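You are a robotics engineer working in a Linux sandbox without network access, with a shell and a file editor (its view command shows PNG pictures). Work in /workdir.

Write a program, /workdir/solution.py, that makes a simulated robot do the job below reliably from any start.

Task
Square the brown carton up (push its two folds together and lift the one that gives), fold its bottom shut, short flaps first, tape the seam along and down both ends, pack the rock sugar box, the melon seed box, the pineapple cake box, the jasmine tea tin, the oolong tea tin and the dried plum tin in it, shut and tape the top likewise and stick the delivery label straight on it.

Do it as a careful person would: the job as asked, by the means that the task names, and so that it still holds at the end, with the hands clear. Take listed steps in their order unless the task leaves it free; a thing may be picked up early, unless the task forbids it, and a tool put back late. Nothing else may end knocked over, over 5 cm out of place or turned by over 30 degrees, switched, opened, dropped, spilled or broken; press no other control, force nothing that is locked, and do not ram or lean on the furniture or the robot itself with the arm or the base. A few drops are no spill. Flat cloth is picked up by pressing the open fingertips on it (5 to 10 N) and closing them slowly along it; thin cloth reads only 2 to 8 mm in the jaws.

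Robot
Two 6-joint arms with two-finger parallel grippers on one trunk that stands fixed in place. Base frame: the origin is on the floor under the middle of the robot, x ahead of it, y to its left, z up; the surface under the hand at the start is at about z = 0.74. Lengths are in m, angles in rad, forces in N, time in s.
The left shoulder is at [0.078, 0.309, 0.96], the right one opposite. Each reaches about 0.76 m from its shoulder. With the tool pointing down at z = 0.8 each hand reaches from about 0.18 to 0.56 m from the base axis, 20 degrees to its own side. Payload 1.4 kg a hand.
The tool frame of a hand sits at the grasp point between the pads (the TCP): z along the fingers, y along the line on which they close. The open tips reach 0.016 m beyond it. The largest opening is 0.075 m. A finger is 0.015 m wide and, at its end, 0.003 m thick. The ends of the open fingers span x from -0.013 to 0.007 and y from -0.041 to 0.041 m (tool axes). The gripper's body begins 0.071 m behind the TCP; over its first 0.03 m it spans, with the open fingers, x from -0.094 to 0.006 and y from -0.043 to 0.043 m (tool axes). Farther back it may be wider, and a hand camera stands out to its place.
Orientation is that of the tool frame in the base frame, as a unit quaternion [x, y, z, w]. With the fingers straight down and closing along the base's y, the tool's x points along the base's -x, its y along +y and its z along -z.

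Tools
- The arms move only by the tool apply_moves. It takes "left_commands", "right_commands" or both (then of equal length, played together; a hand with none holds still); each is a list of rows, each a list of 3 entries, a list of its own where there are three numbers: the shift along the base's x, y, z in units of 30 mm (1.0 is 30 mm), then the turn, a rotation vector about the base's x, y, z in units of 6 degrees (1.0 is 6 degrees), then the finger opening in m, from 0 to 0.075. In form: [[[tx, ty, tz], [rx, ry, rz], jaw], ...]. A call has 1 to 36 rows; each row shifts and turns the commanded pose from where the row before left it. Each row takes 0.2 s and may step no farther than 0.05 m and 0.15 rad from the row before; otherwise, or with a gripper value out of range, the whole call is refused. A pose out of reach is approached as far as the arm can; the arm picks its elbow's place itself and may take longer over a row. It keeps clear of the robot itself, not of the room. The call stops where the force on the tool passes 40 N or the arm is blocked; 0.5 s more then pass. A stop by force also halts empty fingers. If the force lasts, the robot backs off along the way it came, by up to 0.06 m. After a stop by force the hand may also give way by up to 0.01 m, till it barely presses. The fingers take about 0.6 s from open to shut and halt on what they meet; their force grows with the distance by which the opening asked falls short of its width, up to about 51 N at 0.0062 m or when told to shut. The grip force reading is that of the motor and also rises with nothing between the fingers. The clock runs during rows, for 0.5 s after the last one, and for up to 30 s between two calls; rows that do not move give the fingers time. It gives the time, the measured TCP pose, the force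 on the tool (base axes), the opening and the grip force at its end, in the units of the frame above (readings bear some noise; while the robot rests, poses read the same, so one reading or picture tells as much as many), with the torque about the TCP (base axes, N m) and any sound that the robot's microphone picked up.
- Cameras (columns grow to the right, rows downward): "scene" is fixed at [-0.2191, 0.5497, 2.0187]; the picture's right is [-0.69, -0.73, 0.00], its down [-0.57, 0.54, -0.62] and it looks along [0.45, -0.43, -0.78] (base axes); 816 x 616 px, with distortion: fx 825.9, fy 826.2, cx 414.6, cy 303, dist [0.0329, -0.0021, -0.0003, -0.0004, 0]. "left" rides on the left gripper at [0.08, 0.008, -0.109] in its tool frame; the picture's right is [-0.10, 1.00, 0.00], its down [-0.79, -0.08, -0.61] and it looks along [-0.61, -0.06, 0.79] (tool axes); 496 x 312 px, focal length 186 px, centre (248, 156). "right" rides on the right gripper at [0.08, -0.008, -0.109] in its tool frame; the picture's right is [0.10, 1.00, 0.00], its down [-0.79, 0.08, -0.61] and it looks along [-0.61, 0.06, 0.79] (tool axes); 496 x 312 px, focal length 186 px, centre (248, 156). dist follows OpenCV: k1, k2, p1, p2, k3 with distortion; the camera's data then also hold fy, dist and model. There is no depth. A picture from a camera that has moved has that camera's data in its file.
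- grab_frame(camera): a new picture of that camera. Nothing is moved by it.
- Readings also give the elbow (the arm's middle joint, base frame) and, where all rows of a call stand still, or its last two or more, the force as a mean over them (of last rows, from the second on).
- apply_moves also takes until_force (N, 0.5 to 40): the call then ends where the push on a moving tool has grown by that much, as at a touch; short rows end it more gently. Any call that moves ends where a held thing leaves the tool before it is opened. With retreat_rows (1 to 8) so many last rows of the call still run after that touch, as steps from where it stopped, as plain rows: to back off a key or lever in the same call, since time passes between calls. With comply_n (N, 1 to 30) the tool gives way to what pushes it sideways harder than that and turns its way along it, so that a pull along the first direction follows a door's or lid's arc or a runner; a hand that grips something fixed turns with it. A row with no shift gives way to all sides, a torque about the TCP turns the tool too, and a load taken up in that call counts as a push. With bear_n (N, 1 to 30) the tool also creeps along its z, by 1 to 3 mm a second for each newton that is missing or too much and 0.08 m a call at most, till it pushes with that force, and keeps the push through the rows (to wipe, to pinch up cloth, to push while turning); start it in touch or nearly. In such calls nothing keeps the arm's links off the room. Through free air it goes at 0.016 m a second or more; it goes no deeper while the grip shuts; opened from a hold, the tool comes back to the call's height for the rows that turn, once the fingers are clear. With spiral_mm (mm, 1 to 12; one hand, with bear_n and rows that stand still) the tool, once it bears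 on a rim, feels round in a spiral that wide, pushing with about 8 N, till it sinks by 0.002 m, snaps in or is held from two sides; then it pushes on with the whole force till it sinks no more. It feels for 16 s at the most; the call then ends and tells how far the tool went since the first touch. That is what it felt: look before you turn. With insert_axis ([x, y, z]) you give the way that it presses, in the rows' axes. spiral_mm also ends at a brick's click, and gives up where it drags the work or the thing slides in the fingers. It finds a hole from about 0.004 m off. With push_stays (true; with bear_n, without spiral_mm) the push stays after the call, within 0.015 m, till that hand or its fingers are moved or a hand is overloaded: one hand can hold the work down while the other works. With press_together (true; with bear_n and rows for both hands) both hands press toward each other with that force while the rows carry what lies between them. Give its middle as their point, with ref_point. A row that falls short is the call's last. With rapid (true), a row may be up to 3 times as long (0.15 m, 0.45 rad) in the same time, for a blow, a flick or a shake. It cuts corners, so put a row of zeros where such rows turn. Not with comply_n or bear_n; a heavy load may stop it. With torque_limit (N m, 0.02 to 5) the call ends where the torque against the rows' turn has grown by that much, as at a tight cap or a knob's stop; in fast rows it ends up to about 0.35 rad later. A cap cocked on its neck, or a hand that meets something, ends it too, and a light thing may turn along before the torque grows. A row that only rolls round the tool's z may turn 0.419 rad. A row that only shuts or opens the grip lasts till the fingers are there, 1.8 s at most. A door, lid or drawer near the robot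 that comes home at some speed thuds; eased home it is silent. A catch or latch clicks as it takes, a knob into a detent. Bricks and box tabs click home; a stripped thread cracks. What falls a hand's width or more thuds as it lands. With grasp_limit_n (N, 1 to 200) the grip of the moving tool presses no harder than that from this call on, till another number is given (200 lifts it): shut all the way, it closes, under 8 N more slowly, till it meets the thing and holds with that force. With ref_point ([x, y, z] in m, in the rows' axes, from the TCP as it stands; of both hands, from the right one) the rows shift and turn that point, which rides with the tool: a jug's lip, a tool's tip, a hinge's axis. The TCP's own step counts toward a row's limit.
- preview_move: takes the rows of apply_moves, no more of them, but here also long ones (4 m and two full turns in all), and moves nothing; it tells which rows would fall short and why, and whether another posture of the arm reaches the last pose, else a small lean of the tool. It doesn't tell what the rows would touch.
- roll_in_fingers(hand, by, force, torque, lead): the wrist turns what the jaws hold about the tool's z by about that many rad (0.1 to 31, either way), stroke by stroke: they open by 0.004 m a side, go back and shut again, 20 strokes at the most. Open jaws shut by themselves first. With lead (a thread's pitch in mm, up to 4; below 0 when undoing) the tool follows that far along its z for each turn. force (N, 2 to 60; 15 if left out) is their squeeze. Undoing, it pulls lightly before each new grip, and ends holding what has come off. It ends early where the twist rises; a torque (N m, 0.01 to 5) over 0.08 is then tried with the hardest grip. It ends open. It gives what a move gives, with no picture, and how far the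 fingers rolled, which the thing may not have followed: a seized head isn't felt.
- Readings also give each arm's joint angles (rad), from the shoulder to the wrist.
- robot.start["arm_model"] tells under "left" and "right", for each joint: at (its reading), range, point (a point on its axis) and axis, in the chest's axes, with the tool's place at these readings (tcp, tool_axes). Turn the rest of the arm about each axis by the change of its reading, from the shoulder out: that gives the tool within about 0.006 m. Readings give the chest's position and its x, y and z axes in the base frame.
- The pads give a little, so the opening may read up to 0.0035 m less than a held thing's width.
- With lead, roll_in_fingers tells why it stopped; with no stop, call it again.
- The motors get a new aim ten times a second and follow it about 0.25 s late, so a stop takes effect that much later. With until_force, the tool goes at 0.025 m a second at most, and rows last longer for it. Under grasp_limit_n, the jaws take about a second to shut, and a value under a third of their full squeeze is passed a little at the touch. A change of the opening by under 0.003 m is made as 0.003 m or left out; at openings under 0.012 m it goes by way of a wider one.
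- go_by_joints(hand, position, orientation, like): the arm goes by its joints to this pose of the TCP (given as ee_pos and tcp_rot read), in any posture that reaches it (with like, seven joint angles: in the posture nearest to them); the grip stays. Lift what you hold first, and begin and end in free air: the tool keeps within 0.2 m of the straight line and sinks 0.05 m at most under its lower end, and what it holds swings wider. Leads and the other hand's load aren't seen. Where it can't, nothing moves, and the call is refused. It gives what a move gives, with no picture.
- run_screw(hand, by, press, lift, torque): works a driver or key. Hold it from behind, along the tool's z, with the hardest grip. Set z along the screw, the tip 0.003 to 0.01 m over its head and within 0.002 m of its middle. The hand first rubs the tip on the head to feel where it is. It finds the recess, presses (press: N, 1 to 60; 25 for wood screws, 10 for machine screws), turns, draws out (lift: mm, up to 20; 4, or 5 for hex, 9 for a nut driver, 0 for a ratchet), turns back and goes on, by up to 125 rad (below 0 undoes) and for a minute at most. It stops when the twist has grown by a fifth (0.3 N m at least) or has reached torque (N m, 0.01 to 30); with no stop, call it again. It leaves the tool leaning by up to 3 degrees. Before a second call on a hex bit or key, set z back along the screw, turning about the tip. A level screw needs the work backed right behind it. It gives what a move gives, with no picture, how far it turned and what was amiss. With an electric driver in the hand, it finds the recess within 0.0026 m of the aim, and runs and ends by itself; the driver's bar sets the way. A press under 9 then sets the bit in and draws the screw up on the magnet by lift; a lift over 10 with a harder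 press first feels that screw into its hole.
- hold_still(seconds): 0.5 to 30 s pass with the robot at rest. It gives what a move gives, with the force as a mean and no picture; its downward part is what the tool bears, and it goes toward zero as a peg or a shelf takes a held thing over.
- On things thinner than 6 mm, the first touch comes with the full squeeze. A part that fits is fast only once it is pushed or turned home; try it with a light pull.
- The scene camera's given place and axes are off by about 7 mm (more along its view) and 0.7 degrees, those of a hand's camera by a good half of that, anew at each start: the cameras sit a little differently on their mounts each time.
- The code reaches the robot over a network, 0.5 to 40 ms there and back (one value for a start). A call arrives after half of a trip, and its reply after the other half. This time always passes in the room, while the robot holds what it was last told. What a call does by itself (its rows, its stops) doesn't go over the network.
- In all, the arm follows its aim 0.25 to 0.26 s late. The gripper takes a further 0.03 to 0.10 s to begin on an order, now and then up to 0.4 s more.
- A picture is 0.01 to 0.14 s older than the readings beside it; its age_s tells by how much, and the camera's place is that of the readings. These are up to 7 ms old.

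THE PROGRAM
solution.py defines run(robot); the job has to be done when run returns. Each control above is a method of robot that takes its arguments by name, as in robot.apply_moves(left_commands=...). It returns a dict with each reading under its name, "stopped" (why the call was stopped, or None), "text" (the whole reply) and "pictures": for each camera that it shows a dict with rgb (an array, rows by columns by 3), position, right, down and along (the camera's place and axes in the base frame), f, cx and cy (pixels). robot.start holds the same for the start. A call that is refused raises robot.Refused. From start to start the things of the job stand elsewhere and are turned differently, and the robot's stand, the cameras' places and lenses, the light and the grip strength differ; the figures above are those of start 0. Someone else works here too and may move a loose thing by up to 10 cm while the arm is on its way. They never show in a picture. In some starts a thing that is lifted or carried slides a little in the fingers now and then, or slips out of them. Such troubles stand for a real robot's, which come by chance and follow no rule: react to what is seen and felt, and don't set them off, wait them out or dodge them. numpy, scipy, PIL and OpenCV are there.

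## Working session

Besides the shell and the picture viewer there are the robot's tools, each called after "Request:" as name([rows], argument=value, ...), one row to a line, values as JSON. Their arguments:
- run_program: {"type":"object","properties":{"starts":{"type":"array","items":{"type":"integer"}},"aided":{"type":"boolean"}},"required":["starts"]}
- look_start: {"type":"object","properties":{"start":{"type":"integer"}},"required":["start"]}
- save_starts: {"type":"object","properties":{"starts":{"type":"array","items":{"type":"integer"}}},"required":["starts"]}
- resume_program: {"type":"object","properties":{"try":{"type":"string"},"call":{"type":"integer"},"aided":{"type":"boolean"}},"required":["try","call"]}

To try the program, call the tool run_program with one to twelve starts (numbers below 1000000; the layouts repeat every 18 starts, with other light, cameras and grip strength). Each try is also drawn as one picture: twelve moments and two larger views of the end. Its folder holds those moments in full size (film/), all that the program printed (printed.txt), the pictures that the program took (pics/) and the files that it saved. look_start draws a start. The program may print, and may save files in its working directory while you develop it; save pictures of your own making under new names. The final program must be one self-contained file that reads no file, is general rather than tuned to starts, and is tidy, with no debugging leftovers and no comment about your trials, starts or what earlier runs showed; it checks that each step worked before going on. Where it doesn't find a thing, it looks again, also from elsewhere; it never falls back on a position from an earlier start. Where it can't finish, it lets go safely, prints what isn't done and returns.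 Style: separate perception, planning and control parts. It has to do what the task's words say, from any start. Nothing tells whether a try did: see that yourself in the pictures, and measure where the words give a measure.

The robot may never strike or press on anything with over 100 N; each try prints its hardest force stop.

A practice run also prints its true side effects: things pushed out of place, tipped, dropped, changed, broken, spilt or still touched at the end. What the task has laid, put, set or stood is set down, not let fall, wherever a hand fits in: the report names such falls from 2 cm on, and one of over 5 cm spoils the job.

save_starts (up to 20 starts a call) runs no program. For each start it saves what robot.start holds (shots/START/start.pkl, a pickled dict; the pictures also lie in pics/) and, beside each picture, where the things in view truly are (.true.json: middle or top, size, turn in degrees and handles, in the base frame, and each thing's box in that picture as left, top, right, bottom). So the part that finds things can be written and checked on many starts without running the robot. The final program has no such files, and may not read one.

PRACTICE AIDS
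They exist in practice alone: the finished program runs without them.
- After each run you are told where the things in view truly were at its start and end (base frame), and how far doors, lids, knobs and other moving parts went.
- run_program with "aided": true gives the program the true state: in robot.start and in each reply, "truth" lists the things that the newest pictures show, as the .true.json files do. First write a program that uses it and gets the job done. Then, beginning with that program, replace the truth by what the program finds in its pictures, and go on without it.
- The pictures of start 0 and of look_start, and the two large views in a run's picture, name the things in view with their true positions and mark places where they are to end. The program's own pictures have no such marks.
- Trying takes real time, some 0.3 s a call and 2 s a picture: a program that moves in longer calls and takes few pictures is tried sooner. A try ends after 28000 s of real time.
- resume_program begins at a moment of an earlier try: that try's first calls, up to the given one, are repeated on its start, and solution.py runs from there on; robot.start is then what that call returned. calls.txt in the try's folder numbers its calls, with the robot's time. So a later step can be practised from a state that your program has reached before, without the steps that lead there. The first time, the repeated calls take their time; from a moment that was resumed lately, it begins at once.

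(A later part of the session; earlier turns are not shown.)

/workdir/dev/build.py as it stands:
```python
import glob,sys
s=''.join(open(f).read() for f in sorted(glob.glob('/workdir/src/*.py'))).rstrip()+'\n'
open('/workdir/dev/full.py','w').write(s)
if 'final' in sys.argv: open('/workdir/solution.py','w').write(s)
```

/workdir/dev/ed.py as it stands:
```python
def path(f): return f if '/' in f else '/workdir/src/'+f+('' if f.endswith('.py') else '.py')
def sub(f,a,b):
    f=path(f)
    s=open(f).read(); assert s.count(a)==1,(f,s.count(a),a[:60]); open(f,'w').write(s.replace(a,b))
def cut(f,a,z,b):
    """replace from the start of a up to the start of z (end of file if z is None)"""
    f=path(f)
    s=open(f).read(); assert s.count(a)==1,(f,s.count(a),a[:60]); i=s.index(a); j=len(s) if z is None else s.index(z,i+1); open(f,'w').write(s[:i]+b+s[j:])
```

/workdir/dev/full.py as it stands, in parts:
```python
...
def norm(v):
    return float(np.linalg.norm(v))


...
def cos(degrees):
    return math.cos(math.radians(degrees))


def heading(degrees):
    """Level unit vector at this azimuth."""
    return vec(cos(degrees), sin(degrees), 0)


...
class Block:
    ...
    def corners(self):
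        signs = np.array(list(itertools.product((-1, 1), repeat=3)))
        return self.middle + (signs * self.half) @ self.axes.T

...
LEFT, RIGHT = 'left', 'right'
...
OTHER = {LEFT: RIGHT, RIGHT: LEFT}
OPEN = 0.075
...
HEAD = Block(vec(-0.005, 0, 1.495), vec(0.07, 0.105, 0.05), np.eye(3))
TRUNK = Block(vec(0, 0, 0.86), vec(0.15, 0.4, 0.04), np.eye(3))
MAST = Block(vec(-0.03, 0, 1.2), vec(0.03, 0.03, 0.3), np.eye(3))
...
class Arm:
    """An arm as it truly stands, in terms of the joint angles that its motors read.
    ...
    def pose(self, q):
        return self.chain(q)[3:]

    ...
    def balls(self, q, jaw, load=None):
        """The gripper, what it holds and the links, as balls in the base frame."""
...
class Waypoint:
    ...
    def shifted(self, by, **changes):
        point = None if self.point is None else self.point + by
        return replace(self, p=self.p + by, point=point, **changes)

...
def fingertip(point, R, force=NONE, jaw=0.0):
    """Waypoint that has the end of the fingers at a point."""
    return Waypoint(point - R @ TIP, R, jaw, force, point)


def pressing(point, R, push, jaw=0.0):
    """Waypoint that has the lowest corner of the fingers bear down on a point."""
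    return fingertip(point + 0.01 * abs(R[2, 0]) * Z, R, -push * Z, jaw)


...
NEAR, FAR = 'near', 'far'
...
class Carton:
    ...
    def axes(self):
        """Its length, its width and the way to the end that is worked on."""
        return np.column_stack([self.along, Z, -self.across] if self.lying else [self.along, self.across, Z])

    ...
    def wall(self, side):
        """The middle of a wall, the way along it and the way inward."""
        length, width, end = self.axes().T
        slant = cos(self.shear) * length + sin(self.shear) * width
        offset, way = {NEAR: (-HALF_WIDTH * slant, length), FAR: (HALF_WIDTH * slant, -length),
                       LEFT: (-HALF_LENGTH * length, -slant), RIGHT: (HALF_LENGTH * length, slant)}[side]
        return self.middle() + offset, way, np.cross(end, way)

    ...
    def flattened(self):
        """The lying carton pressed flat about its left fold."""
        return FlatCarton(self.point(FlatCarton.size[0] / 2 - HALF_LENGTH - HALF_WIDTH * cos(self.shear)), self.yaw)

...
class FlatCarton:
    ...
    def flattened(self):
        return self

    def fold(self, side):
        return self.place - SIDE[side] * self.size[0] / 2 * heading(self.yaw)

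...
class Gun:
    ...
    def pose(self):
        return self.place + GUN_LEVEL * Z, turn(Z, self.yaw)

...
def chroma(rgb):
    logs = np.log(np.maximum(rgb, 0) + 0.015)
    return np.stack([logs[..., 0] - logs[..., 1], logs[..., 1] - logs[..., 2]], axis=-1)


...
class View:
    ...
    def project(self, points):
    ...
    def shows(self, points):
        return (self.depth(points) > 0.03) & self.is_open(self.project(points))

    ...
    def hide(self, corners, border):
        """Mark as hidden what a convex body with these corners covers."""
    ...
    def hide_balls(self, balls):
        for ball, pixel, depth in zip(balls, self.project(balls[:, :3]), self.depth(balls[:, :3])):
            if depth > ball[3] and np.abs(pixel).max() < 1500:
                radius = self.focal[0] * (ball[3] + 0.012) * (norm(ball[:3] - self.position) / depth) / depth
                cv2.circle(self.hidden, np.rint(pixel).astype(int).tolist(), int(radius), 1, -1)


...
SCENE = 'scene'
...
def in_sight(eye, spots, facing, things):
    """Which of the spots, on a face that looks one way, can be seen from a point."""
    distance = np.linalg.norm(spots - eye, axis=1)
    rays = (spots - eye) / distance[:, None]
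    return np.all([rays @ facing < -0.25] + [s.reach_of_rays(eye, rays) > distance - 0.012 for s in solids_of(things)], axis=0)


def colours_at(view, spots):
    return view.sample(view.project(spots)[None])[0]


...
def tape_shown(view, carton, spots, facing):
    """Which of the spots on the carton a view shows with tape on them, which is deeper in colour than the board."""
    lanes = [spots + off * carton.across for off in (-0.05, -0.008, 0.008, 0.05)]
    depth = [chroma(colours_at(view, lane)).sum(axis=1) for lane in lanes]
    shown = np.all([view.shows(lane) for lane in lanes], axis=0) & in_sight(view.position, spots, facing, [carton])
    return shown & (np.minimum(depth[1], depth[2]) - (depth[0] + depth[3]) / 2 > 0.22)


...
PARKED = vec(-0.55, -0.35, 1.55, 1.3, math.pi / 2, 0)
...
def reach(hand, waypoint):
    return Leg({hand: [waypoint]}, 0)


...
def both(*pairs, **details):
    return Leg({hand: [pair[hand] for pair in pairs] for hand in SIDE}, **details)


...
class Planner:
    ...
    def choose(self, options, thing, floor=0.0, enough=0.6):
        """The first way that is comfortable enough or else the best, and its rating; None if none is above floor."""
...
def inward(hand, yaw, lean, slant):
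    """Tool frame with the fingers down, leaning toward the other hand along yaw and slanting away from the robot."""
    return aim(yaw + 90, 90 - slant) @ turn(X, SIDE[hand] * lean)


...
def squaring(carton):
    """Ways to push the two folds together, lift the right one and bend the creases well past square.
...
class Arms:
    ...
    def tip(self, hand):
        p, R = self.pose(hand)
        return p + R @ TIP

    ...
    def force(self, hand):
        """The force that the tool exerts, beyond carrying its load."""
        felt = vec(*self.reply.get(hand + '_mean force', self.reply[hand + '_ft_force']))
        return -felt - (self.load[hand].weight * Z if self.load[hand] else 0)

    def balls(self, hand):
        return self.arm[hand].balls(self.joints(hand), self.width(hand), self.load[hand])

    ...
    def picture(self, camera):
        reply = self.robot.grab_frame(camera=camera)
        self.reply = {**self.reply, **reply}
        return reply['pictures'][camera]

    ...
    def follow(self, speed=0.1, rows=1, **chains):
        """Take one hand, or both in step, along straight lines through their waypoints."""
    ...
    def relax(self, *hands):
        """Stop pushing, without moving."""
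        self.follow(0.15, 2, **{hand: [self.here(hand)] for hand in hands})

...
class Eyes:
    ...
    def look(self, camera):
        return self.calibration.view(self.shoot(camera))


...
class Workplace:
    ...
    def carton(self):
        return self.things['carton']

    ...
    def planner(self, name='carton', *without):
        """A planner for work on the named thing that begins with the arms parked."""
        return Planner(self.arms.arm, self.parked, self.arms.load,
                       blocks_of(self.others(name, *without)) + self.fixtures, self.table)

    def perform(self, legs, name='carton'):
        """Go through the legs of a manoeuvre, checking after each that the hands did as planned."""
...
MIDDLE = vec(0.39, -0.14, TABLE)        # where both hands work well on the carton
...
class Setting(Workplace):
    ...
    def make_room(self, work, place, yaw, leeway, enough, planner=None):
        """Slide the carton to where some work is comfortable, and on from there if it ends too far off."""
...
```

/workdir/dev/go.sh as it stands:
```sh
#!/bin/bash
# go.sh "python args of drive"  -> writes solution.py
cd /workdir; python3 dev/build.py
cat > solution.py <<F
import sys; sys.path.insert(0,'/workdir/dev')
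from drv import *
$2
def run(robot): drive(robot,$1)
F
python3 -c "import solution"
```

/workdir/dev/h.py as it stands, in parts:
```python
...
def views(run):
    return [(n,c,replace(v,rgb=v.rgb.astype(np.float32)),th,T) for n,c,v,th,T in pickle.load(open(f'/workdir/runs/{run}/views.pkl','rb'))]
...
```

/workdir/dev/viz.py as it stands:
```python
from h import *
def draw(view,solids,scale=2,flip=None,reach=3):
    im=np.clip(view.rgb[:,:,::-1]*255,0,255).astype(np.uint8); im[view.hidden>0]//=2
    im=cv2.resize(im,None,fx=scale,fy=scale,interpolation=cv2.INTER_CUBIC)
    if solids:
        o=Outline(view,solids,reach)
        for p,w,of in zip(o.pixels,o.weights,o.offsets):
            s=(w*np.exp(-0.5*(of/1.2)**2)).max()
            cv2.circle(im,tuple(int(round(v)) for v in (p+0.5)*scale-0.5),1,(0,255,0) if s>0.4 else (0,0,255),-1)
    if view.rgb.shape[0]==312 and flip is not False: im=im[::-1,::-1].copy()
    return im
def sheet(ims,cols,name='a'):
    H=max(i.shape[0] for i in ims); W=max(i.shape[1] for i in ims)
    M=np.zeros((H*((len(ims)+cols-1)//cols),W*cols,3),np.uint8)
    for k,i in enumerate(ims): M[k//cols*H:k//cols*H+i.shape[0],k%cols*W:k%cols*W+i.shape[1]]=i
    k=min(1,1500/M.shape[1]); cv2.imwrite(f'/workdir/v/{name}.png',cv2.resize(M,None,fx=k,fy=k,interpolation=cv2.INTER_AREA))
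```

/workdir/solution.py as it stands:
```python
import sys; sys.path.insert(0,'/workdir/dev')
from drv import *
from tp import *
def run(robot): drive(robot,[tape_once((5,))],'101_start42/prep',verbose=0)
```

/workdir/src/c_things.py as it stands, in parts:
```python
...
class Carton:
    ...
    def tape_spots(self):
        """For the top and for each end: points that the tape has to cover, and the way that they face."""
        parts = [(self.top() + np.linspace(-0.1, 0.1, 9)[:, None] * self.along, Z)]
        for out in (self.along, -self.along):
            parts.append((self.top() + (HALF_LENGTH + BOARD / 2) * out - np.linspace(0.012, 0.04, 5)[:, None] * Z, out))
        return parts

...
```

Request:
resume_program(try="101_start42", call=188, aided=true)

```text
start 42: the program ran to its end; ended at 651 s after 112 calls; force stops 0; side effects: none; picture: runs/104_start42/film.png
truly, at the start (base frame, m): brown carton middle [0.45, -0.204, 0.742], turned -71.0 degrees; rock sugar box middle [0.365, 0.137, 0.758], turned -10.0 degrees; brown carton inside top [0.408, -0.219, 0.818], turned -71.0 degrees; melon seed box middle [0.485, 0.147, 0.759], turned 136.0 degrees; pineapple cake box middle [0.649, 0.107, 0.755], turned -103.0 degrees; jasmine tea tin middle [0.415, 0.01, 0.76], turned 158.0 degrees; oolong tea tin middle [0.76, 0.069, 0.76], turned -36.0 degrees; dried plum tin middle [0.538, -0.003, 0.757], turned 33.0 degrees; delivery label middle [0.656, -0.058, 0.815], turned -97.0 degrees; brown carton left bottom flap middle [0.358, -0.198, 0.748], turned to 0.0 degrees (shut 90.0, open 0.0); brown carton front bottom flap middle [0.366, -0.233, 0.742], turned to 0.0 degrees (shut 90.0, open 0.0); brown carton left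 wall middle [0.439, -0.171, 0.748], turned to 2.0 degrees (shut 90.0, open 0.0); brown carton back bottom flap middle [0.414, -0.375, 0.751], turned to 0.0 degrees (shut 90.0, open 0.0); brown carton back wall middle [0.498, -0.346, 0.751], turned to 178.0 degrees (shut 90.0, open 0.0); brown carton left top flap middle [0.519, -0.144, 0.748], turned to 0.0 degrees (shut 90.0, open 0.0); brown carton front top flap middle [0.534, -0.176, 0.742], turned to 0.0 degrees (shut 90.0, open 0.0)
truly, at the end (base frame, m): brown carton middle [0.388, -0.222, 0.866], turned -45.0 degrees; rock sugar box middle [0.365, 0.137, 0.758], turned -10.0 degrees; brown carton inside top [0.442, -0.168, 0.911], turned -45.0 degrees; melon seed box middle [0.485, 0.147, 0.759], turned 136.0 degrees; pineapple cake box middle [0.649, 0.107, 0.755], turned -103.0 degrees; jasmine tea tin middle [0.415, 0.01, 0.76], turned 158.0 degrees; oolong tea tin middle [0.76, 0.069, 0.76], turned -36.0 degrees; dried plum tin middle [0.538, -0.003, 0.757], turned 33.0 degrees; delivery label middle [0.656, -0.058, 0.815], turned -97.0 degrees; brown carton front bottom flap middle [0.415, -0.195, 0.917], turned to 90.3 degrees (shut 90.0, open 0.0); brown carton right bottom flap middle [0.495, -0.219, 0.913], turned to 90.0 degrees (shut 90.0, open 0.0); brown carton left bottom flap middle [0.39, -0.116, 0.913], turned to 90.1 degrees (shut 90.0, open 0.0); brown carton right wall middle [0.522, -0.246, 0.866], turned to 89.5 degrees (shut 90.0, open 0.0); brown carton back bottom flap middle [0.47, -0.141, 0.917], turned to 90.3 degrees (shut 90.0, open 0.0); brown carton front top flap middle [0.388, -0.222, 0.778], turned to 0.6 degrees (shut 90.0, open 0.0); brown carton left wall middle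 [0.363, -0.089, 0.866], turned to 89.5 degrees (shut 90.0, open 0.0)
truly, parts that move: brown carton left bottom flap turns from 90 (shut) to 0 (open) degrees: 0 at the start, 0 to 90.4 on the way, 90.1 at the end; brown carton front bottom flap turns from 90 (shut) to 0 (open) degrees: 0 at the start, -0.9 to 90.3 on the way, 90.3 at the end; brown carton left wall turns from 90 (shut) to 0 (open) degrees: 2 at the start, 2 to 92.2 on the way, 89.5 at the end; brown carton back bottom flap turns from 90 (shut) to 0 (open) degrees: 0 at the start, -2.4 to 90.3 on the way, 90.3 at the end; brown carton back wall turns from 90 (shut) to 0 (open) degrees: 178 at the start, 87.8 to 178 on the way, 90.5 at the end; brown carton left top flap turns from 90 (shut) to 0 (open) degrees: 0 at the start, 0 to 0 on the way, 0 at the end; brown carton front top flap turns from 90 (shut) to 0 (open) degrees: 0 at the start, -0.3 to 1.4 on the way, 0.6 at the end; brown carton right bottom flap turns from 90 (shut) to 0 (open) degrees: 86 at the start, 86 to 95 on the way, 90 at the end
[50 0 6] e[ 9 -2 -8] F[ 1 0 -9] 
    [ 381 -218  866] y-46 t90 sh90 B 90 90 86 87 T 0 -0 -0 2 ('gun e', [0, -2, -3], 90)
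6 L[50 0 6] e[ 9 -2 -9] F[ 0 1 -10] R[-124 0 -49]80 e[-2 -3 1]0 F[ 2 0 -1] 
7 L[50 0 6] e[ 7 0 -9] F[-4 -1 -9] R[-124 0 -49]80 e[ 4 -2 2]-1 F[ 7 -1 -1] : rip
8 L[50 0 6] e[ 7 0 -9] F[ -3 0 -10] R[-124 0 -49]80 e[ 4 -2 2]-1 F[5 0 0] 
9 L[50 0 6] e[ 7 0 -9] F[ -4 0 -11] R[-124 0 -31]80 e[ 4 -4 -2]-1 F[5 0 1] : rip
10 L[50 0 6] e[ 8 0 -10] F[-3 -1 -9] R[-124 0 -13]80 e[ 3 -4 -2]-1 F[5 2 1] : rip
11 L[50 0 6] e[ 8 0 -10] F[ -2 0 -10] R[-124 0 -1]80 e[ 2 -4 -5]-1 F[4 0 2] 
12 L[50 0 6] e[ 10 -2 -11] F[ 0 0 -9] R[-124 0 9]80 e[ 7 -4 0]-2 F[-1 1 0] 
13 R[-124 0 27]85 e[-4 -1 2]0 F[ 0 0 -1] 
14 R[-100 0 24]90 e[-1 -2 3]0 F[ 0 -1 1] 
15 R[-100 0 12]85 e[ 4 -7 -1]1 F[ 0 0 -8] : rip
16 R[-75 0 12]80 e[ 4 -3 -1]1 F[ 1 0 -7] : rip
17 R[-50 0 12]80 e[ 1 -3 -1]0 F[ 2 -1 -8] : rip
18 L[50 0 8] e[ 3 -2 -4] F[2 1 0] 
19 L[80 0 51] e[ 1 0 -2] F[2 0 0] 
20 L[20 64 48] e[ 1 -4 2] F[-3 0 1] 
21 L[20 64 8] e[ 1 -3 3] F[ 0 0 -1] 
22 L[20 64 8] e[ 10 -1 -11] F[ 1 0 -6] 
23 R[-25 0 12]75 e[ 4 -4 0]1 F[ 1 0 -8] : rip
24 R[ 0 0 12]75 e[ 1 -4 0]0 F[ 1 0 -8] : rip
25 R[25 0 12]75 e[ 2 -3 1]0 F[ 1 0 -7] : rip
26 R[50 0 12]75 e[-12 -5 1]-1 F[ 3 1 -6] 
27 R[75 0 12]75 e[-10 -5 1]-1 F[ 2 1 -8] : rip
28 R[100 0 12]60 e[ 6 -4 1]1 F[ 1 0 -7] : rip
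29 L[20 64 8] e[ 4 -2 -5] F[-2 0 1] 
30 L[20 64 28] e[ 2 -1 -3] F[ 0 -1 1] 
31 R[108 0 18]43 e[ 2 -5 -4]0 F[0 1 0] 
32 R[150 0 24]30 e[-4 -6 1]0 F[ 1 0 -1] 
33 R[148 0 -14]30 e[ 2 -2 4]0 F[-1 0 -2] 
34 L[30 38 29] e[ 1 -2 2] F[0 0 0] 
35 L[30 38 8] e[ 2 -1 3] F[-3 0 1] 
36 L[30 38 8] e[ 10 1 -12] F[-2 0 -9] 
37 L[30 38 8] e[ 9 1 -12] F[ 1 0 -10] R[124 0 -12]30 e[ 0 -3 3]0 F[-4 0 -1] : rip
38 L[30 38 8] e[ 11 0 -13] F[ 0 -1 -11] R[124 0 -13]30 e[-2 -3 4]0 F[-4 0 -1] 
39 L[30 38 8] e[ 11 0 -13] F[ 0 0 -11] R[124 0 -26]30 e[-1 -3 6]0 F[-4 -1 -1] : rip
40 L[30 38 8] e[ 11 0 -13] F[ 1 1 -12] R[124 0 -42]30 e[-2 -4 5]0 F[-4 0 -1] 
41 L[30 38 8] e[ 11 0 -13] F[ 1 0 -12] R[124 0 -56]30 e[-1 -3 5]0 F[-4 0 -2] : rip
42 R[124 0 -56]44 e[-3 -4 3]0 F[-6 -1 0] 
43 R[124 0 -56]50 e[-5 -4 3]-1 F[-2 -1 1] : snap
44 R[124 0 -56]55 e[-5 -2 4]-1 F[-5 1 -1] 
45 R[124 0 -56]60 e[-5 0 6]-1 F[-5 1 -1] 
46 L[30 38 8] e[ 9 0 -12] F[ 0 0 -11] R[149 0 -50]52 e[-1 -7 0]0 F[0 0 0] 
47 L[30 38 8] e[ 5 0 -5] F[0 0 0] 
48 L[30 63 49] e[ 1 -2 -7] F[-2 0 0] 
True False
exp  call 300 cpu 4 [ 388 -222  866] y-45 t90 sh90 B 90 90 90 90 T 0 -0 1 1
DONE recovered at []
```

```bash
cd /workdir; cat dev/sv.py | cut -c1-200; grep -n -A16 "def tape_spots" src/c_things.py; grep -n -A26 "^def tape_shown" src/*.py | cut -d- -f3-; python3 - <<'E'
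import sys; sys.path.insert(0,'/workdir/dev')
from h import *
V=views('104_start42')
for i,(n,c,v,th,T) in enumerate(V):
    if n>280:
        print(i,n,c,[ ''.join('X' if x else '.' for x in tape_shown(v,th['carton'],s,f)) for s,f in th['carton'].tape_spots()])
E
```

```text
"""sheet of a run's views: sv.py RUN cols [indices]"""
from viz import *
V=views(sys.argv[1]); idx=[int(i) for i in sys.argv[3:]] or range(len(V))
ims=[]
for i in idx:
    n,c,v,th,T=V[i]; im=np.clip(v.rgb[:,:,::-1]*255,0,255).astype(np.uint8)
    im=im[::-1,::-1].copy() if c!='scene' else cv2.resize(im[100:500,90:726],(496,312),interpolation=cv2.INTER_AREA)
    cv2.putText(im,f'{i} {n} {c}',(3,14),0,0.45,(0,255,255)); ims.append(im)
sheet(ims,int(sys.argv[2])); print(len(V))
144:    def tape_spots(self):
145-        """For the top and for each end: points that the tape has to cover, and the way that they face."""
146-        parts = [(self.top() + np.linspace(-0.1, 0.1, 9)[:, None] * self.along, Z)]
147-        for out in (self.along, -self.along):
148-            parts.append((self.top() + (HALF_LENGTH + BOARD / 2) * out - np.linspace(0.012, 0.04, 5)[:, None] * Z, out))
149-        return parts
150-
151-    def wall(self, side):
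152-        """The middle of a wall, the way along it and the way inward."""
153-        length, width, end = self.axes().T
154-        slant = cos(self.shear) * length + sin(self.shear) * width
155-        offset, way = {NEAR: (-HALF_WIDTH * slant, length), FAR: (HALF_WIDTH * slant, -length),
156-                       LEFT: (-HALF_LENGTH * length, -slant), RIGHT: (HALF_LENGTH * length, slant)}[side]
157-        return self.middle() + offset, way, np.cross(end, way)
158-
159-    def hinge(self, side):
160-        """The middle of a flap's crease, the way along it and the way inward."""
src/d_wfind.py:156:def tape_shown(view, carton, spots, facing):
    """Which of the spots on the carton a view shows with tape on them, which is deeper in colour than the board."""
    lanes = [spots + off * carton.across for off in (-0.05, -0.008, 0.008, 0.05)]
    depth = [chroma(colours_at(view, lane)).sum(axis=1) for lane in lanes]
    shown = np.all([view.shows(lane) for lane in lanes], axis=0) & in_sight(view.position, spots, facing, [carton])
    return shown & (np.minimum(depth[1], depth[2]) - (depth[0] + depth[3]) / 2 > 0.22)


def confirmed(things, views):
    """Those of the named things whose outlines the views bear out."""
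    def is_seen(name):
        solids = things[name].solids() + hiding(thing for other, thing in things.items() if other != name)
        outlines = [Outline(view, solids, 3) for view in views]
        return sum(o.share() * len(o.pixels) for o in outlines) > SURE * sum(len(o.pixels) for o in outlines)

    return {name: thing for name, thing in things.items() if is_seen(name)}


def find_on_table(views, known):
    """Add to the known things, by name, those that the views show."""
    wanted = [('carton', FlatCarton(NONE, 0), (0.2, -0.55), (0.7, 0.15), np.arange(-150, -29, 6), 0.02),
              ('gun', Gun(NONE, 0), (0.25, -0.85), (0.75, -0.25), np.arange(-180, 180, 12), 0.016),
              ('feeder', Feeder(NONE, 0), (0.4, -0.45), (0.9, 0.3), np.arange(-60, 61, 12), 0.014)]
    wanted += [(good.name, good, (0.15, -0.3), (0.9, 0.55), [0], 0.01) for good in GOODS]
    known = dict(known)
    for name, thing, low, high, yaws, step in wanted:
        thing = known.get(name) or search(thing, views, low, high, yaws, list(known.values()), step)
7 281 scene ['..XXXXXXX', '.....', '.....']
8 283 scene ['..XXXXXXX', '.....', '.....']
9 285 right ['.XXXXXXXX', '.....', '.....']
10 288 right ['XXXXXXXXX', '.....', '.....']
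11 290 scene ['..XXXXXXX', '.....', 'X....']
12 292 right ['.........', 'XXXXX', '.....']
13 294 scene ['.XXXXXXXX', '.....', 'X....']
14 296 left ['.........', '.....', '.....']
15 299 left ['.........', '.....', '.....']
```

```bash
cd /workdir; python3 - <<'E'
import sys; sys.path.insert(0,'/workdir/dev')
from h import *
V=views('104_start42'); ims=[]
for i in (13,14,15,12):
    n,c,v,th,T=V[i]; C=th['carton']; sp,f=C.tape_spots()[1 if i==12 else 2]
    ctr=v.project(sp.mean(0)[None])[0]; S=6 if c!='scene' else 5; half=350//S
    im=np.clip(v.rgb[:,:,::-1]*255*1.3,0,255).astype(np.uint8); M=np.array([[S,0,350-S*ctr[0]],[0,S,250-S*ctr[1]]],float); im=cv2.warpAffine(im,M,(700,500))
    for off in (-0.05,-0.008,0.008,0.05):
        for p in v.project(sp+off*C.across): cv2.circle(im,tuple((M@[*p,1]).astype(int).tolist()),2,(0,255,0),-1)
    ims.append(im)
    lanes=[sp+off*C.across for off in (-0.05,-0.008,0.008,0.05)]
    print(i,[chroma(colours_at(v,l)).sum(axis=1).round(2) for l in lanes],[v.shows(l).all() for l in lanes],in_sight(v.position,sp,f,[C]).all())
cv2.imwrite('/tmp/m.png',np.vstack([np.hstack(ims[:2]),np.hstack(ims[2:])]))
E
grep -n -A8 "^def chroma" src/*.py | cut -d- -f3-
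```

```text
13 [array([0.61, 0.63, 0.62, 0.63, 0.63], dtype=float32), array([0.87, 0.77, 0.73, 0.77, 0.83], dtype=float32), array([0.84, 0.84, 0.76, 0.77, 0.76], dtype=float32), array([0.63, 0.63, 0.65, 0.66, 0.65], dtype=float32)] [np.True_, np.True_, np.True_, np.True_] True
14 [array([0.58, 0.55, 0.6 , 0.54, 0.53], dtype=float32), array([1.24, 1.53, 1.49, 1.56, 1.65], dtype=float32), array([1.37, 1.46, 1.58, 1.49, 1.6 ], dtype=float32), array([0.59, 0.58, 0.62, 0.64, 0.65], dtype=float32)] [np.False_, np.False_, np.False_, np.False_] True
15 [array([0.64, 0.62, 0.64, 0.66, 0.72], dtype=float32), array([1.43, 1.39, 1.35, 1.33, 1.37], dtype=float32), array([1.34, 1.27, 1.28, 1.26, 1.32], dtype=float32), array([0.66, 0.68, 0.72, 0.73, 0.67], dtype=float32)] [np.False_, np.False_, np.False_, np.False_] True
12 [array([0.43, 0.4 , 0.38, 0.43, 0.41], dtype=float32), array([1.06, 1.12, 1.14, 1.16, 1.08], dtype=float32), array([1.16, 1.19, 1.29, 1.21, 1.04], dtype=float32), array([0.4 , 0.37, 0.37, 0.4 , 0.39], dtype=float32)] [np.True_, np.True_, np.True_, np.True_] True
src/d_vision.py:13:def chroma(rgb):
    logs = np.log(np.maximum(rgb, 0) + 0.015)
    return np.stack([logs[..., 0] - logs[..., 1], logs[..., 1] - logs[..., 2]], axis=-1)


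@functools.cache
def colour_chart(colour):
    """For chromas from -2 to 2 in steps of 0.01: how surely each is the named colour."""
    grid = np.stack(np.mgrid[-200:201, -200:201], axis=-1) / 100
```

View /tmp/m.png

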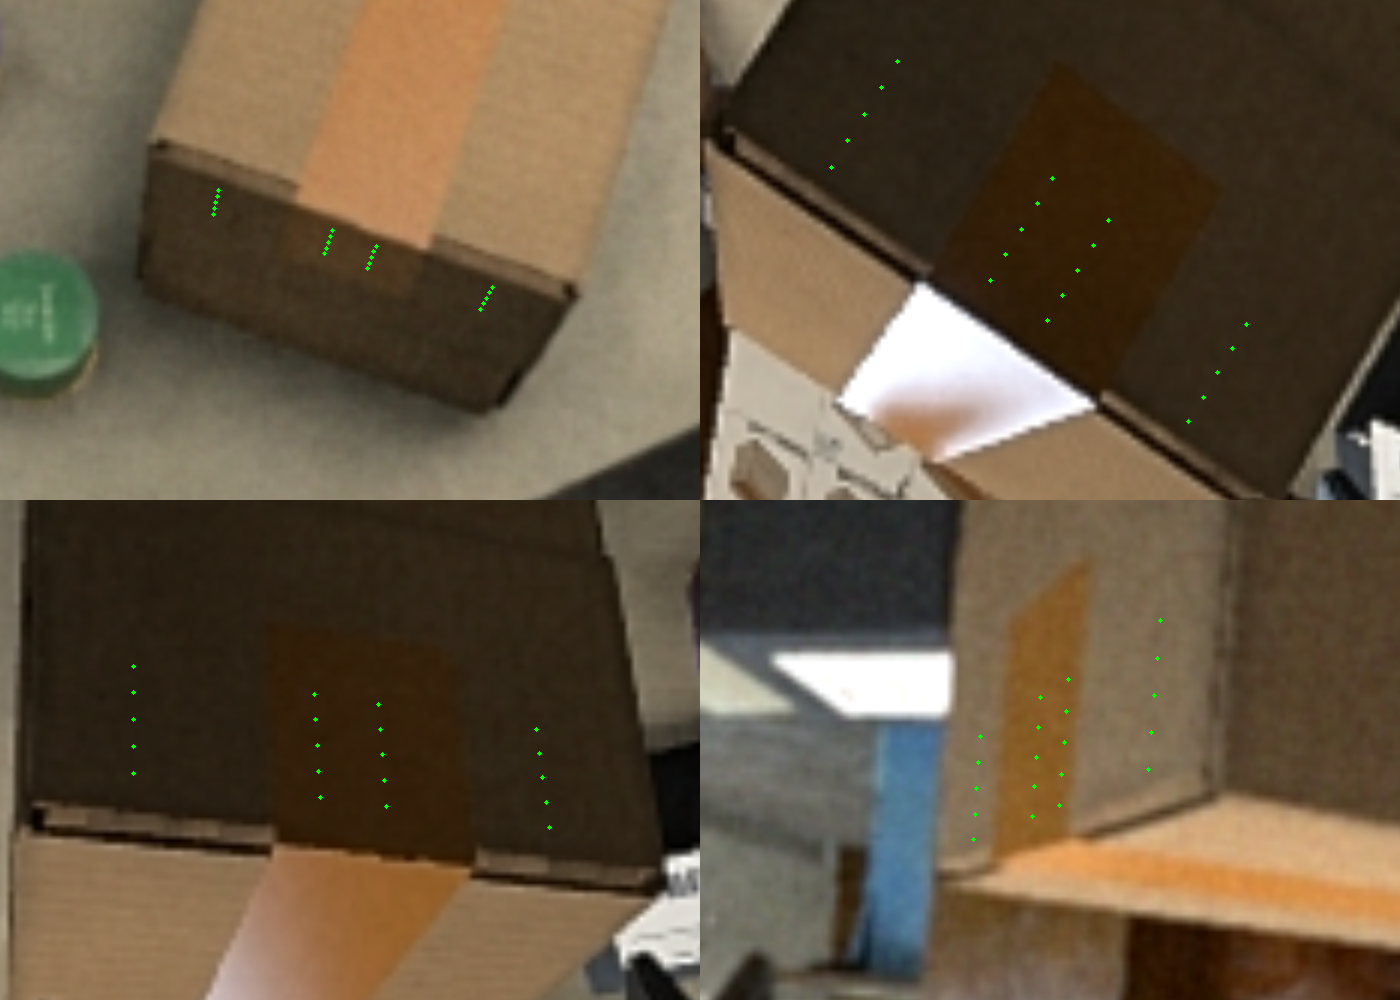

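```bash
cd /workdir; grep -n -A52 "^class View" src/d_vision.py | cut -d- -f2- | tail -44; grep -n -A14 "def hide_own_hand" src/d_vision.py | cut -d- -f2-; python3 - <<'E'
import sys; sys.path.insert(0,'/workdir/dev')
from h import *
V=views('104_start42')
for i in (14,15,12,10):
    n,c,v,th,T=V[i]; print(i,v.hidden.mean(),v.position, [((p.corners()-v.position)@v.axes[:,2]).round(2)[[0,-1]] for p in (HEAD,MAST,TRUNK)] if hasattr(v,'axes') else '')
E
```

```text
    @classmethod
    def of(cls, picture):
        return cls(picture['rgb'].astype(np.float32) / 255, vec(*picture['position']),
                   np.column_stack([picture['right'], picture['down'], picture['along']]),
                   vec(picture['f'], picture.get('fy', picture['f'])), vec(picture['cx'], picture['cy']) - 0.5,
                   vec(*picture.get('dist', [0] * 5)), np.zeros(picture['rgb'].shape[:2], np.uint8))

    def depth(self, points):
        return (points - self.position) @ self.axes[:, 2]

    def project(self, points):
        local = (np.atleast_2d(points) - self.position) @ self.axes
        x, y = (local[:, :2] / np.maximum(local[:, 2:], 1e-3)).T
        if self.lens.any():
            k1, k2, p1, p2, k3 = self.lens
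            r = np.minimum(x * x + y * y, 1.0)
            gain = 1 + r * (k1 + r * (k2 + r * k3))
            x, y = x * gain + 2 * p1 * x * y + p2 * (r + 2 * x * x), y * gain + p1 * (r + 2 * y * y) + 2 * p2 * x * y
        return np.column_stack([x, y]) * self.focal + self.centre

    def rays(self, pixels):
        flat = (np.atleast_2d(pixels) - self.centre) / self.focal
        if self.lens.any():
            flat = cv2.undistortPoints(flat[:, None], np.eye(3), self.lens)[:, 0]
        rays = np.column_stack([flat, np.ones(len(flat))]) @ self.axes.T
        return rays / np.linalg.norm(rays, axis=1, keepdims=True)

    def on_level(self, pixels, z):
        rays = self.rays(pixels)
        return self.position + rays * (z - self.position[2]) / np.minimum(rays[:, 2:], -1e-3)

    def is_open(self, pixels):
        """Whether pixels lie in the picture and clear of the robot."""
        height, width = self.hidden.shape
        column, row = np.moveaxis(np.rint(np.clip(pixels, -1, 9999)).astype(int), -1, 0)
        inside = (column > 0) & (column < width - 1) & (row > 0) & (row < height - 1)
        return inside & (self.hidden[row * inside, column * inside] == 0)

    def shows(self, points):
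        return (self.depth(points) > 0.03) & self.is_open(self.project(points))

    def sample(self, pixels):
        """Colours at an array (rows, columns, 2) of pixel places."""
106:    def hide_own_hand(self, p, R, jaw):
        for side in (1, -1):
            self.hide(p + (FINGER_CORNERS + jaw / 2 * Y) * vec(1, side, 1) @ R.T, 6)
        palm = Block(vec(-0.044, 0, -0.078), vec(0.051, max(0.045, jaw / 2 + 0.025), 0.02), np.eye(3))
        self.hide(p + palm.corners() @ R.T, 6)

    def hide_balls(self, balls):
        for ball, pixel, depth in zip(balls, self.project(balls[:, :3]), self.depth(balls[:, :3])):
            if depth > ball[3] and np.abs(pixel).max() < 1500:
                radius = self.focal[0] * (ball[3] + 0.012) * (norm(ball[:3] - self.position) / depth) / depth
                cv2.circle(self.hidden, np.rint(pixel).astype(int).tolist(), int(radius), 1, -1)


def table_gains(view):
    """Factors for red, green and blue that give the table its standard colour, or None if too little shows."""
14 1.0 [0.159 0.073 0.985] [array([-0.14, -0.13]), array([-0.13, -0.15]), array([-0.02, -0.16])]
15 0.7383943341604632 [0.156 0.004 1.051] [array([-0.27, -0.27]), array([-0.12, -0.28]), array([-0.02, -0.13])]
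12 0.3775847808105873 [ 0.419 -0.49   0.959] [array([0.2 , 0.45]), array([0.25, 0.35]), array([-0.13,  0.73])]
10 0.2788332299421009 [ 0.22  -0.141  1.07 ] [array([-0.39, -0.32]), array([-0.23, -0.36]), array([-0.24, -0.08])]
```

```bash
cd /workdir; sed -n 95,105p src/d_vision.py
```

```text
    def hide(self, corners, border):
        """Mark as hidden what a convex body with these corners covers."""
        ahead = list(zip(corners, self.depth(corners) - 0.01))
        points = [p for p, d in ahead if d > 0]
        points += [p + (q - p) * d / (d - e) for p, d in ahead for q, e in ahead if d > 0 >= e]
        if points:
            hull = cv2.convexHull(self.project(np.array(points)).astype(np.int32))
            cv2.fillConvexPoly(self.hidden, hull, 1)
            cv2.polylines(self.hidden, [hull], True, 1, 2 * border)
```

```bash
cd /workdir; python3 - <<'E'
import sys; sys.path.insert(0,'/workdir/dev')
from ed import *
sub('d_vision','''            if depth > ball[3] and np.abs(pixel).max() < 1500:
                radius = self.focal[0] * (ball[3] + 0.012) * (norm(ball[:3] - self.position) / depth) / depth
''','''            distance = norm(ball[:3] - self.position)
            if depth > max(ball[3], cos(65) * distance):
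                radius = self.focal[0] * (ball[3] + 0.012) * distance / depth ** 2
''')
E
python3 dev/build.py; python3 - <<'E'
import sys; sys.path.insert(0,'/workdir/dev')
from h import *
V=views('104_start42')
for i in (14,15,12,10):
    n,c,v,th,T=V[i]; v=replace(v,hidden=0*v.hidden)
    for p in (HEAD,MAST,TRUNK): v.hide(p.corners(),4)
    a=v.hidden.mean(); v.hide_balls(Arm(OTHER[c]).balls(PARKED,OPEN)); print(i,a,v.hidden.mean())
E
cat >> dev/tp.py <<'E'
def sq_trace(w,a):
    w.make_room(lambda c: [(squaring(c), c)], MIDDLE - 0.02 * Y, -96, 20, 0.4)
    legs,r=w.planner().choose(squaring(w.carton),w.carton); w.perform(legs[:3]); leg=legs[3]; c=w.carton
    w.eyes.look(SCENE); t=a.robot.T['brown carton']; print('rating',round(r,2),'carton err',((c.wall(NEAR)[0] if isinstance(c,Carton) else c.place-0.075*heading(c.yaw))-t['centre']).round(3))
    for i,(l,r) in enumerate(zip(leg.chains[LEFT],leg.chains[RIGHT])):
        a.follow(leg.speed,leg.rows,left=[l],right=[r]); w.eyes.look(SCENE); T=a.robot.T; al=heading(c.yaw)
        f=lambda v,k=1e3:np.round(np.array([-v@al,v[2]])*k).astype(int)
        print(i,'sh',T['brown carton left wall']['now'],'t',T['brown carton']['tilt'],'R',f(a.tip(RIGHT)-c.fold(RIGHT)),'e',f(a.pose(RIGHT)[0]-r.p),'F',f(a.force(RIGHT),1),'L',f(a.tip(LEFT)-c.fold(LEFT)),f(a.force(LEFT),1))
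E
dev/go.sh "[sq_trace],'096_start{s}/0',verbose=0" "from tp import *"
```

```text
14 0.0 0.030429332092638543
15 0.0 0.015560380479735318
12 0.03348583540115798 0.1228287841191067
10 0.0 0.0
```

Request:
resume_program(try="096_start43", call=33, aided=true)

```text
start 43: the program ran to its end; ended at 147 s after 46 calls; force stops 0; side effects: tea carton right is still touched; tea carton left is still touched; picture: runs/105_start43/film.png
truly, at the start (base frame, m): rock sugar box middle [0.37, -0.022, 0.758], turned -61.0 degrees; brown carton inside top [0.359, -0.277, 0.818], turned -53.0 degrees; melon seed box middle [0.412, 0.075, 0.759], turned 80.0 degrees; pineapple cake box middle [0.662, 0.065, 0.755], turned -30.0 degrees; jasmine tea tin middle [0.476, -0.026, 0.76], turned -159.0 degrees; oolong tea tin middle [0.632, -0.031, 0.76], turned 165.0 degrees; dried plum tin middle [0.524, 0.093, 0.757], turned -80.0 degrees; delivery label middle [0.644, -0.188, 0.815], turned -77.0 degrees; brown carton left bottom flap middle [0.306, -0.273, 0.748], turned to 0.0 degrees (shut 90.0, open 0.0); brown carton front bottom flap middle [0.324, -0.304, 0.742], turned to 0.0 degrees (shut 90.0, open 0.0); brown carton left wall middle [0.373, -0.222, 0.748], turned to 2.0 degrees (shut 90.0, open 0.0); brown carton back bottom flap middle [0.414, -0.424, 0.751], turned to 0.0 degrees (shut 90.0, open 0.0); brown carton back wall middle [0.485, -0.37, 0.751], turned to 178.0 degrees (shut 90.0, open 0.0); brown carton left top flap middle [0.441, -0.171, 0.748], turned to 0.0 degrees (shut 90.0, open 0.0); brown carton front top flap middle [0.466, -0.197, 0.742], turned to 0.0 degrees (shut 90.0, open 0.0); brown carton back top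 flap middle [0.556, -0.317, 0.751], turned to -0.0 degrees (shut 90.0, open 0.0)
truly, at the end (base frame, m): brown carton middle [0.394, -0.23, 0.743], turned -94.0 degrees; rock sugar box middle [0.37, -0.022, 0.758], turned -61.0 degrees; melon seed box middle [0.412, 0.075, 0.759], turned 80.0 degrees; pineapple cake box middle [0.662, 0.065, 0.755], turned -30.0 degrees; jasmine tea tin middle [0.476, -0.026, 0.76], turned -159.0 degrees; oolong tea tin middle [0.632, -0.031, 0.76], turned 165.0 degrees; dried plum tin middle [0.524, 0.093, 0.757], turned -80.0 degrees; delivery label middle [0.644, -0.188, 0.815], turned -77.0 degrees; brown carton left wall middle [0.4, -0.145, 0.817], turned to 70.3 degrees (shut 90.0, open 0.0); brown carton right wall middle [0.385, -0.368, 0.813], turned to 70.3 degrees (shut 90.0, open 0.0); brown carton left top flap middle [0.485, -0.15, 0.817], turned to 0.0 degrees (shut 90.0, open 0.0); brown carton back wall middle [0.391, -0.282, 0.887], turned to 109.7 degrees (shut 90.0, open 0.0); brown carton left bottom flap middle [0.315, -0.139, 0.817], turned to 0.0 degrees (shut 90.0, open 0.0); brown carton back top flap middle [0.48, -0.288, 0.887], turned to -0.0 degrees (shut 90.0, open 0.0); brown carton right bottom flap middle [0.301, -0.362, 0.813], turned to 0.0 degrees (shut 90.0, open 0.0); brown carton front top flap middle [0.483, -0.236, 0.743], turned to 0.1 degrees (shut 90.0, open 0.0)
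truly, parts that move: brown carton left bottom flap turns from 90 (shut) to 0 (open) degrees: 0 at the start, 0 to 0 on the way, 0 at the end; brown carton front bottom flap turns from 90 (shut) to 0 (open) degrees: 0 at the start, 0 to 0.1 on the way, 0.1 at the end; brown carton left wall turns from 90 (shut) to 0 (open) degrees: 2 at the start, 2 to 70.3 on the way, 70.3 at the end; brown carton back bottom flap turns from 90 (shut) to 0 (open) degrees: 0 at the start, 0 to 0 on the way, 0 at the end; brown carton back wall turns from 90 (shut) to 0 (open) degrees: 178 at the start, 109.7 to 178 on the way, 109.7 at the end; brown carton left top flap turns from 90 (shut) to 0 (open) degrees: 0 at the start, 0 to 0 on the way, 0 at the end; brown carton front top flap turns from 90 (shut) to 0 (open) degrees: 0 at the start, 0 to 0.1 on the way, 0.1 at the end; brown carton back top flap turns from 90 (shut) to 0 (open) degrees: -0 at the start, -0 to -0 on the way, -0 at the end
rating 0.45 carton err [-0.002  0.017 -0.002]
0 sh 2.0 t 0 R [8 1] e [11 -6] F [1 0] L [8 1] [-2 -4]
1 sh 2.0 t 0 R [12  1] e [15 -6] F [13  0] L [5 2] [-12  -8]
2 sh 2.7 t 0 R [17  1] e [20 -9] F [23  0] L [4 3] [-21 -11]
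3 sh 4.5 t 0 R [19  5] e [ 21 -10] F [24 -2] L [3 3] [-22 -13]
4 sh 6.7 t 0 R [19 10] e [ 19 -11] F [24 -2] L [3 3] [-22 -12]
5 sh 10.7 t 0 R [19 22] e [ 16 -13] F [22 -2] L [4 3] [-20 -14]
6 sh 15.1 t 0 R [20 33] e [ 14 -14] F [18 -2] L [5 3] [-16 -10]
7 sh 24.7 t 0 R [25 58] e [  9 -13] F [13 -3] L [6 1] [-11  -9]
8 sh 36.8 t 0 R [39 84] e [  6 -11] F [10 -5] L [7 2] [-8 -8]
9 sh 48.5 t 0 R [ 58 108] e [ 2 -9] F [ 8 -6] L [7 2] [-7 -7]
10 sh 59.6 t 0 R [ 80 126] e [-2 -7] F [ 7 -7] L [8 1] [-5 -6]
11 sh 70.2 t 1 R [103 138] e [-7 -5] F [ 6 -9] L [8 1] [-5 -6]
sq_trace  call 79 cpu 5 [ 394 -230  743] y-94 t1 sh70 B 0 0 0 0 T 0 -1 0 -0
DONE recovered at []
```

Request:
resume_program(try="096_start42", call=33, aided=true)

```text
start 42: the program ran to its end; ended at 135 s after 44 calls; force stops 0; side effects: tea carton is still touched; tea carton right is still touched; tea carton back is still touched; tea carton left is still touched; picture: runs/106_start42/film.png
truly, at the start (base frame, m): brown carton middle [0.45, -0.204, 0.742], turned -71.0 degrees; rock sugar box middle [0.365, 0.137, 0.758], turned -10.0 degrees; brown carton inside top [0.408, -0.219, 0.818], turned -71.0 degrees; melon seed box middle [0.485, 0.147, 0.759], turned 136.0 degrees; pineapple cake box middle [0.649, 0.107, 0.755], turned -103.0 degrees; jasmine tea tin middle [0.415, 0.01, 0.76], turned 158.0 degrees; oolong tea tin middle [0.76, 0.069, 0.76], turned -36.0 degrees; dried plum tin middle [0.538, -0.003, 0.757], turned 33.0 degrees; delivery label middle [0.656, -0.058, 0.815], turned -97.0 degrees; brown carton left bottom flap middle [0.358, -0.198, 0.748], turned to 0.0 degrees (shut 90.0, open 0.0); brown carton front bottom flap middle [0.366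, -0.233, 0.742], turned to 0.0 degrees (shut 90.0, open 0.0); brown carton left wall middle [0.439, -0.171, 0.748], turned to 2.0 degrees (shut 90.0, open 0.0); brown carton back bottom flap middle [0.414, -0.375, 0.751], turned to 0.0 degrees (shut 90.0, open 0.0); brown carton back wall middle [0.498, -0.346, 0.751], turned to 178.0 degrees (shut 90.0, open 0.0); brown carton left top flap middle [0.519, -0.144, 0.748], turned to 0.0 degrees (shut 90.0, open 0.0); brown carton front top flap middle [0.534, -0.176, 0.742], turned to 0.0 degrees (shut 90.0, open 0.0)
truly, at the end (base frame, m): brown carton middle [0.426, -0.165, 0.743], turned -101.0 degrees; rock sugar box middle [0.365, 0.137, 0.758], turned -10.0 degrees; melon seed box middle [0.485, 0.147, 0.759], turned 136.0 degrees; pineapple cake box middle [0.649, 0.107, 0.755], turned -103.0 degrees; jasmine tea tin middle [0.415, 0.01, 0.76], turned 158.0 degrees; oolong tea tin middle [0.76, 0.069, 0.76], turned -36.0 degrees; delivery label middle [0.656, -0.058, 0.815], turned -97.0 degrees; brown carton left wall middle [0.44, -0.094, 0.812], turned to 59.5 degrees (shut 90.0, open 0.0); brown carton right wall middle [0.397, -0.313, 0.807], turned to 59.5 degrees (shut 90.0, open 0.0); brown carton left top flap middle [0.523, -0.11, 0.812], turned to 0.0 degrees (shut 90.0, open 0.0); brown carton back wall middle [0.411, -0.241, 0.875], turned to 120.5 degrees (shut 90.0, open 0.0); brown carton left bottom flap middle [0.357, -0.077, 0.812], turned to 0.0 degrees (shut 90.0, open 0.0); brown carton back top flap middle [0.498, -0.259, 0.875], turned to 0.0 degrees (shut 90.0, open 0.0); brown carton right bottom flap middle [0.313, -0.296, 0.807], turned to 0.0 degrees (shut 90.0, open 0.0);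 brown carton front top flap middle [0.513, -0.182, 0.744], turned to 1.2 degrees (shut 90.0, open 0.0); brown carton back bottom flap middle [0.324, -0.224, 0.875], turned to 0.0 degrees (shut 90.0, open 0.0)
truly, parts that move: brown carton left bottom flap turns from 90 (shut) to 0 (open) degrees: 0 at the start, 0 to 0 on the way, 0 at the end; brown carton front bottom flap turns from 90 (shut) to 0 (open) degrees: 0 at the start, 0 to 0.1 on the way, 0.1 at the end; brown carton left wall turns from 90 (shut) to 0 (open) degrees: 2 at the start, 2 to 59.5 on the way, 59.5 at the end; brown carton back bottom flap turns from 90 (shut) to 0 (open) degrees: 0 at the start, 0 to 0 on the way, 0 at the end; brown carton back wall turns from 90 (shut) to 0 (open) degrees: 178 at the start, 120.5 to 178 on the way, 120.5 at the end; brown carton left top flap turns from 90 (shut) to 0 (open) degrees: 0 at the start, 0 to 0 on the way, 0 at the end; brown carton front top flap turns from 90 (shut) to 0 (open) degrees: 0 at the start, 0 to 1.2 on the way, 1.2 at the end; brown carton back top flap turns from 90 (shut) to 0 (open) degrees: 0 at the start, 0 to 0 on the way, 0 at the end
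rating 0.48 carton err [-0.003 -0.001 -0.002]
0 sh 2.0 t 1 R [7 4] e [10 -3] F [2 0] L [ 8 -4] [-2 -3]
1 sh 2.0 t 1 R [13  4] e [16 -3] F [13  0] L [ 5 -3] [-12  -6]
2 sh 2.0 t 1 R [17  5] e [19 -5] F [23  0] L [ 2 -3] [-19 -10]
3 sh 2.0 t 1 R [17  7] e [19 -8] F [24  1] L [ 2 -3] [-20 -10]
4 sh 2.0 t 1 R [18 13] e [18 -9] F [24  0] L [ 3 -3] [-20 -10]
5 sh 2.0 t 1 R [18 22] e [ 16 -12] F [22 -2] L [ 3 -3] [-18  -9]
6 sh 2.0 t 1 R [17 30] e [ 11 -17] F [19 -2] L [ 5 -4] [-14  -7]
7 sh 2.0 t 1 R [18 56] e [  2 -15] F [14 -1] L [ 6 -4] [-9 -6]
8 sh 2.0 t 1 R [22 82] e [-10 -13] F [15 -3] L [ 7 -4] [-8 -7]
9 sh 2.0 t 1 R [ 29 105] e [-25 -12] F [12 -4] L [10 -4] [-6 -4]
10 sh 2.1 t 1 R [ 37 118] e [-42 -14] F [17 -5] L [15 -4] [-6 -5]
11 sh 59.5 t 1 R [ 87 128] e [-23 -14] F [  9 -10] L [15 -4] [-5 -4]
sq_trace  call 77 cpu 5 [ 426 -165  743] y-101 t1 sh60 B 0 0 0 0 T 0 -0 0 0
DONE recovered at []
```

```bash
cd /workdir
cat >> dev/tp.py <<'E'
def sq_prep(w,a): w.make_room(lambda c: [(squaring(c), c)], MIDDLE - 0.02 * Y, -96, 20, 0.4)
def shear_now(w):
    T=w.arms.robot.T
    for k in [k for k in T if 'wall' in k]: del T[k]
    z0=T['brown carton']; z0['tilt']=-1
    for cam in (SCENE,RIGHT,LEFT):
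        w.arms.picture(cam); s=[(t['now'] if 'back' not in k else 180-t['now'],) for k,t in T.items() if 'wall' in k]
        if s: return f"{s[0][0]:.1f}"
    return '?'
def sq_var(variants):
  def exp(w,a):
    flat=w.carton.flattened(); along=heading(flat.yaw)
    for rz,rlean,llean,bear,H in variants:
        def L(push): return replace(pressing(flat.fold(LEFT)-0.008*along,inward(LEFT,flat.yaw,llean,10),0),force=0.85*push*along-(3+push/3)*(push>0)*Z)
        def Rr(up,push,b=0): return fingertip(flat.fold(RIGHT)+0.004*along+(rz+up)*1e-3*Z,inward(RIGHT,flat.yaw,rlean,20),-push*along-b*Z)
        try:
            if variants[0]==(rz,rlean,llean,bear,H): w.perform([reach(LEFT,L(0).shifted(0.07*Z)),reach(RIGHT,Rr(70,0).shifted(0.012*along))])
            w.perform([both({LEFT:L(0).shifted(0.008*Z-0.003*along),RIGHT:Rr(0,0).shifted(0.012*along)},exact=True)])
            s=f'{rz,rlean,llean,bear,H}:'
            for up,push,see in ((0,3,0),(0,15,0),(0,H,1),(8,H,1),(16,H,1)):
                a.follow(0.08,4,left=[L(push)],right=[Rr(up,push,bear*(push>3))])
                if see: s+=f" [{shear_now(w)} z{(a.tip(RIGHT)[2]-TABLE)*1e3:.0f} F{-a.force(RIGHT)@along:.0f}]"
            a.follow(0.1,3,left=[L(15),L(3),L(0).shifted(0.01*Z-0.003*along)],right=[Rr(0,15),Rr(0,0),Rr(0,0).shifted(0.012*along)])
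            print(s,'rest',shear_now(w))
        except Trouble as e: print('T',e); a.relax(*SIDE)
  return exp
E
dev/go.sh "[sq_prep,sq_var([(7,0,32,0,25),(7,20,32,0,25),(1,20,32,0,25),(7,0,15,0,25),(7,-10,32,0,25),(1,0,32,0,25),(1,0,32,2,25),(1,0,15,0,25),(7,0,32,0,25)])],'096_start{s}/0',verbose=0" "from tp import *"
```

```text
(no output)
```

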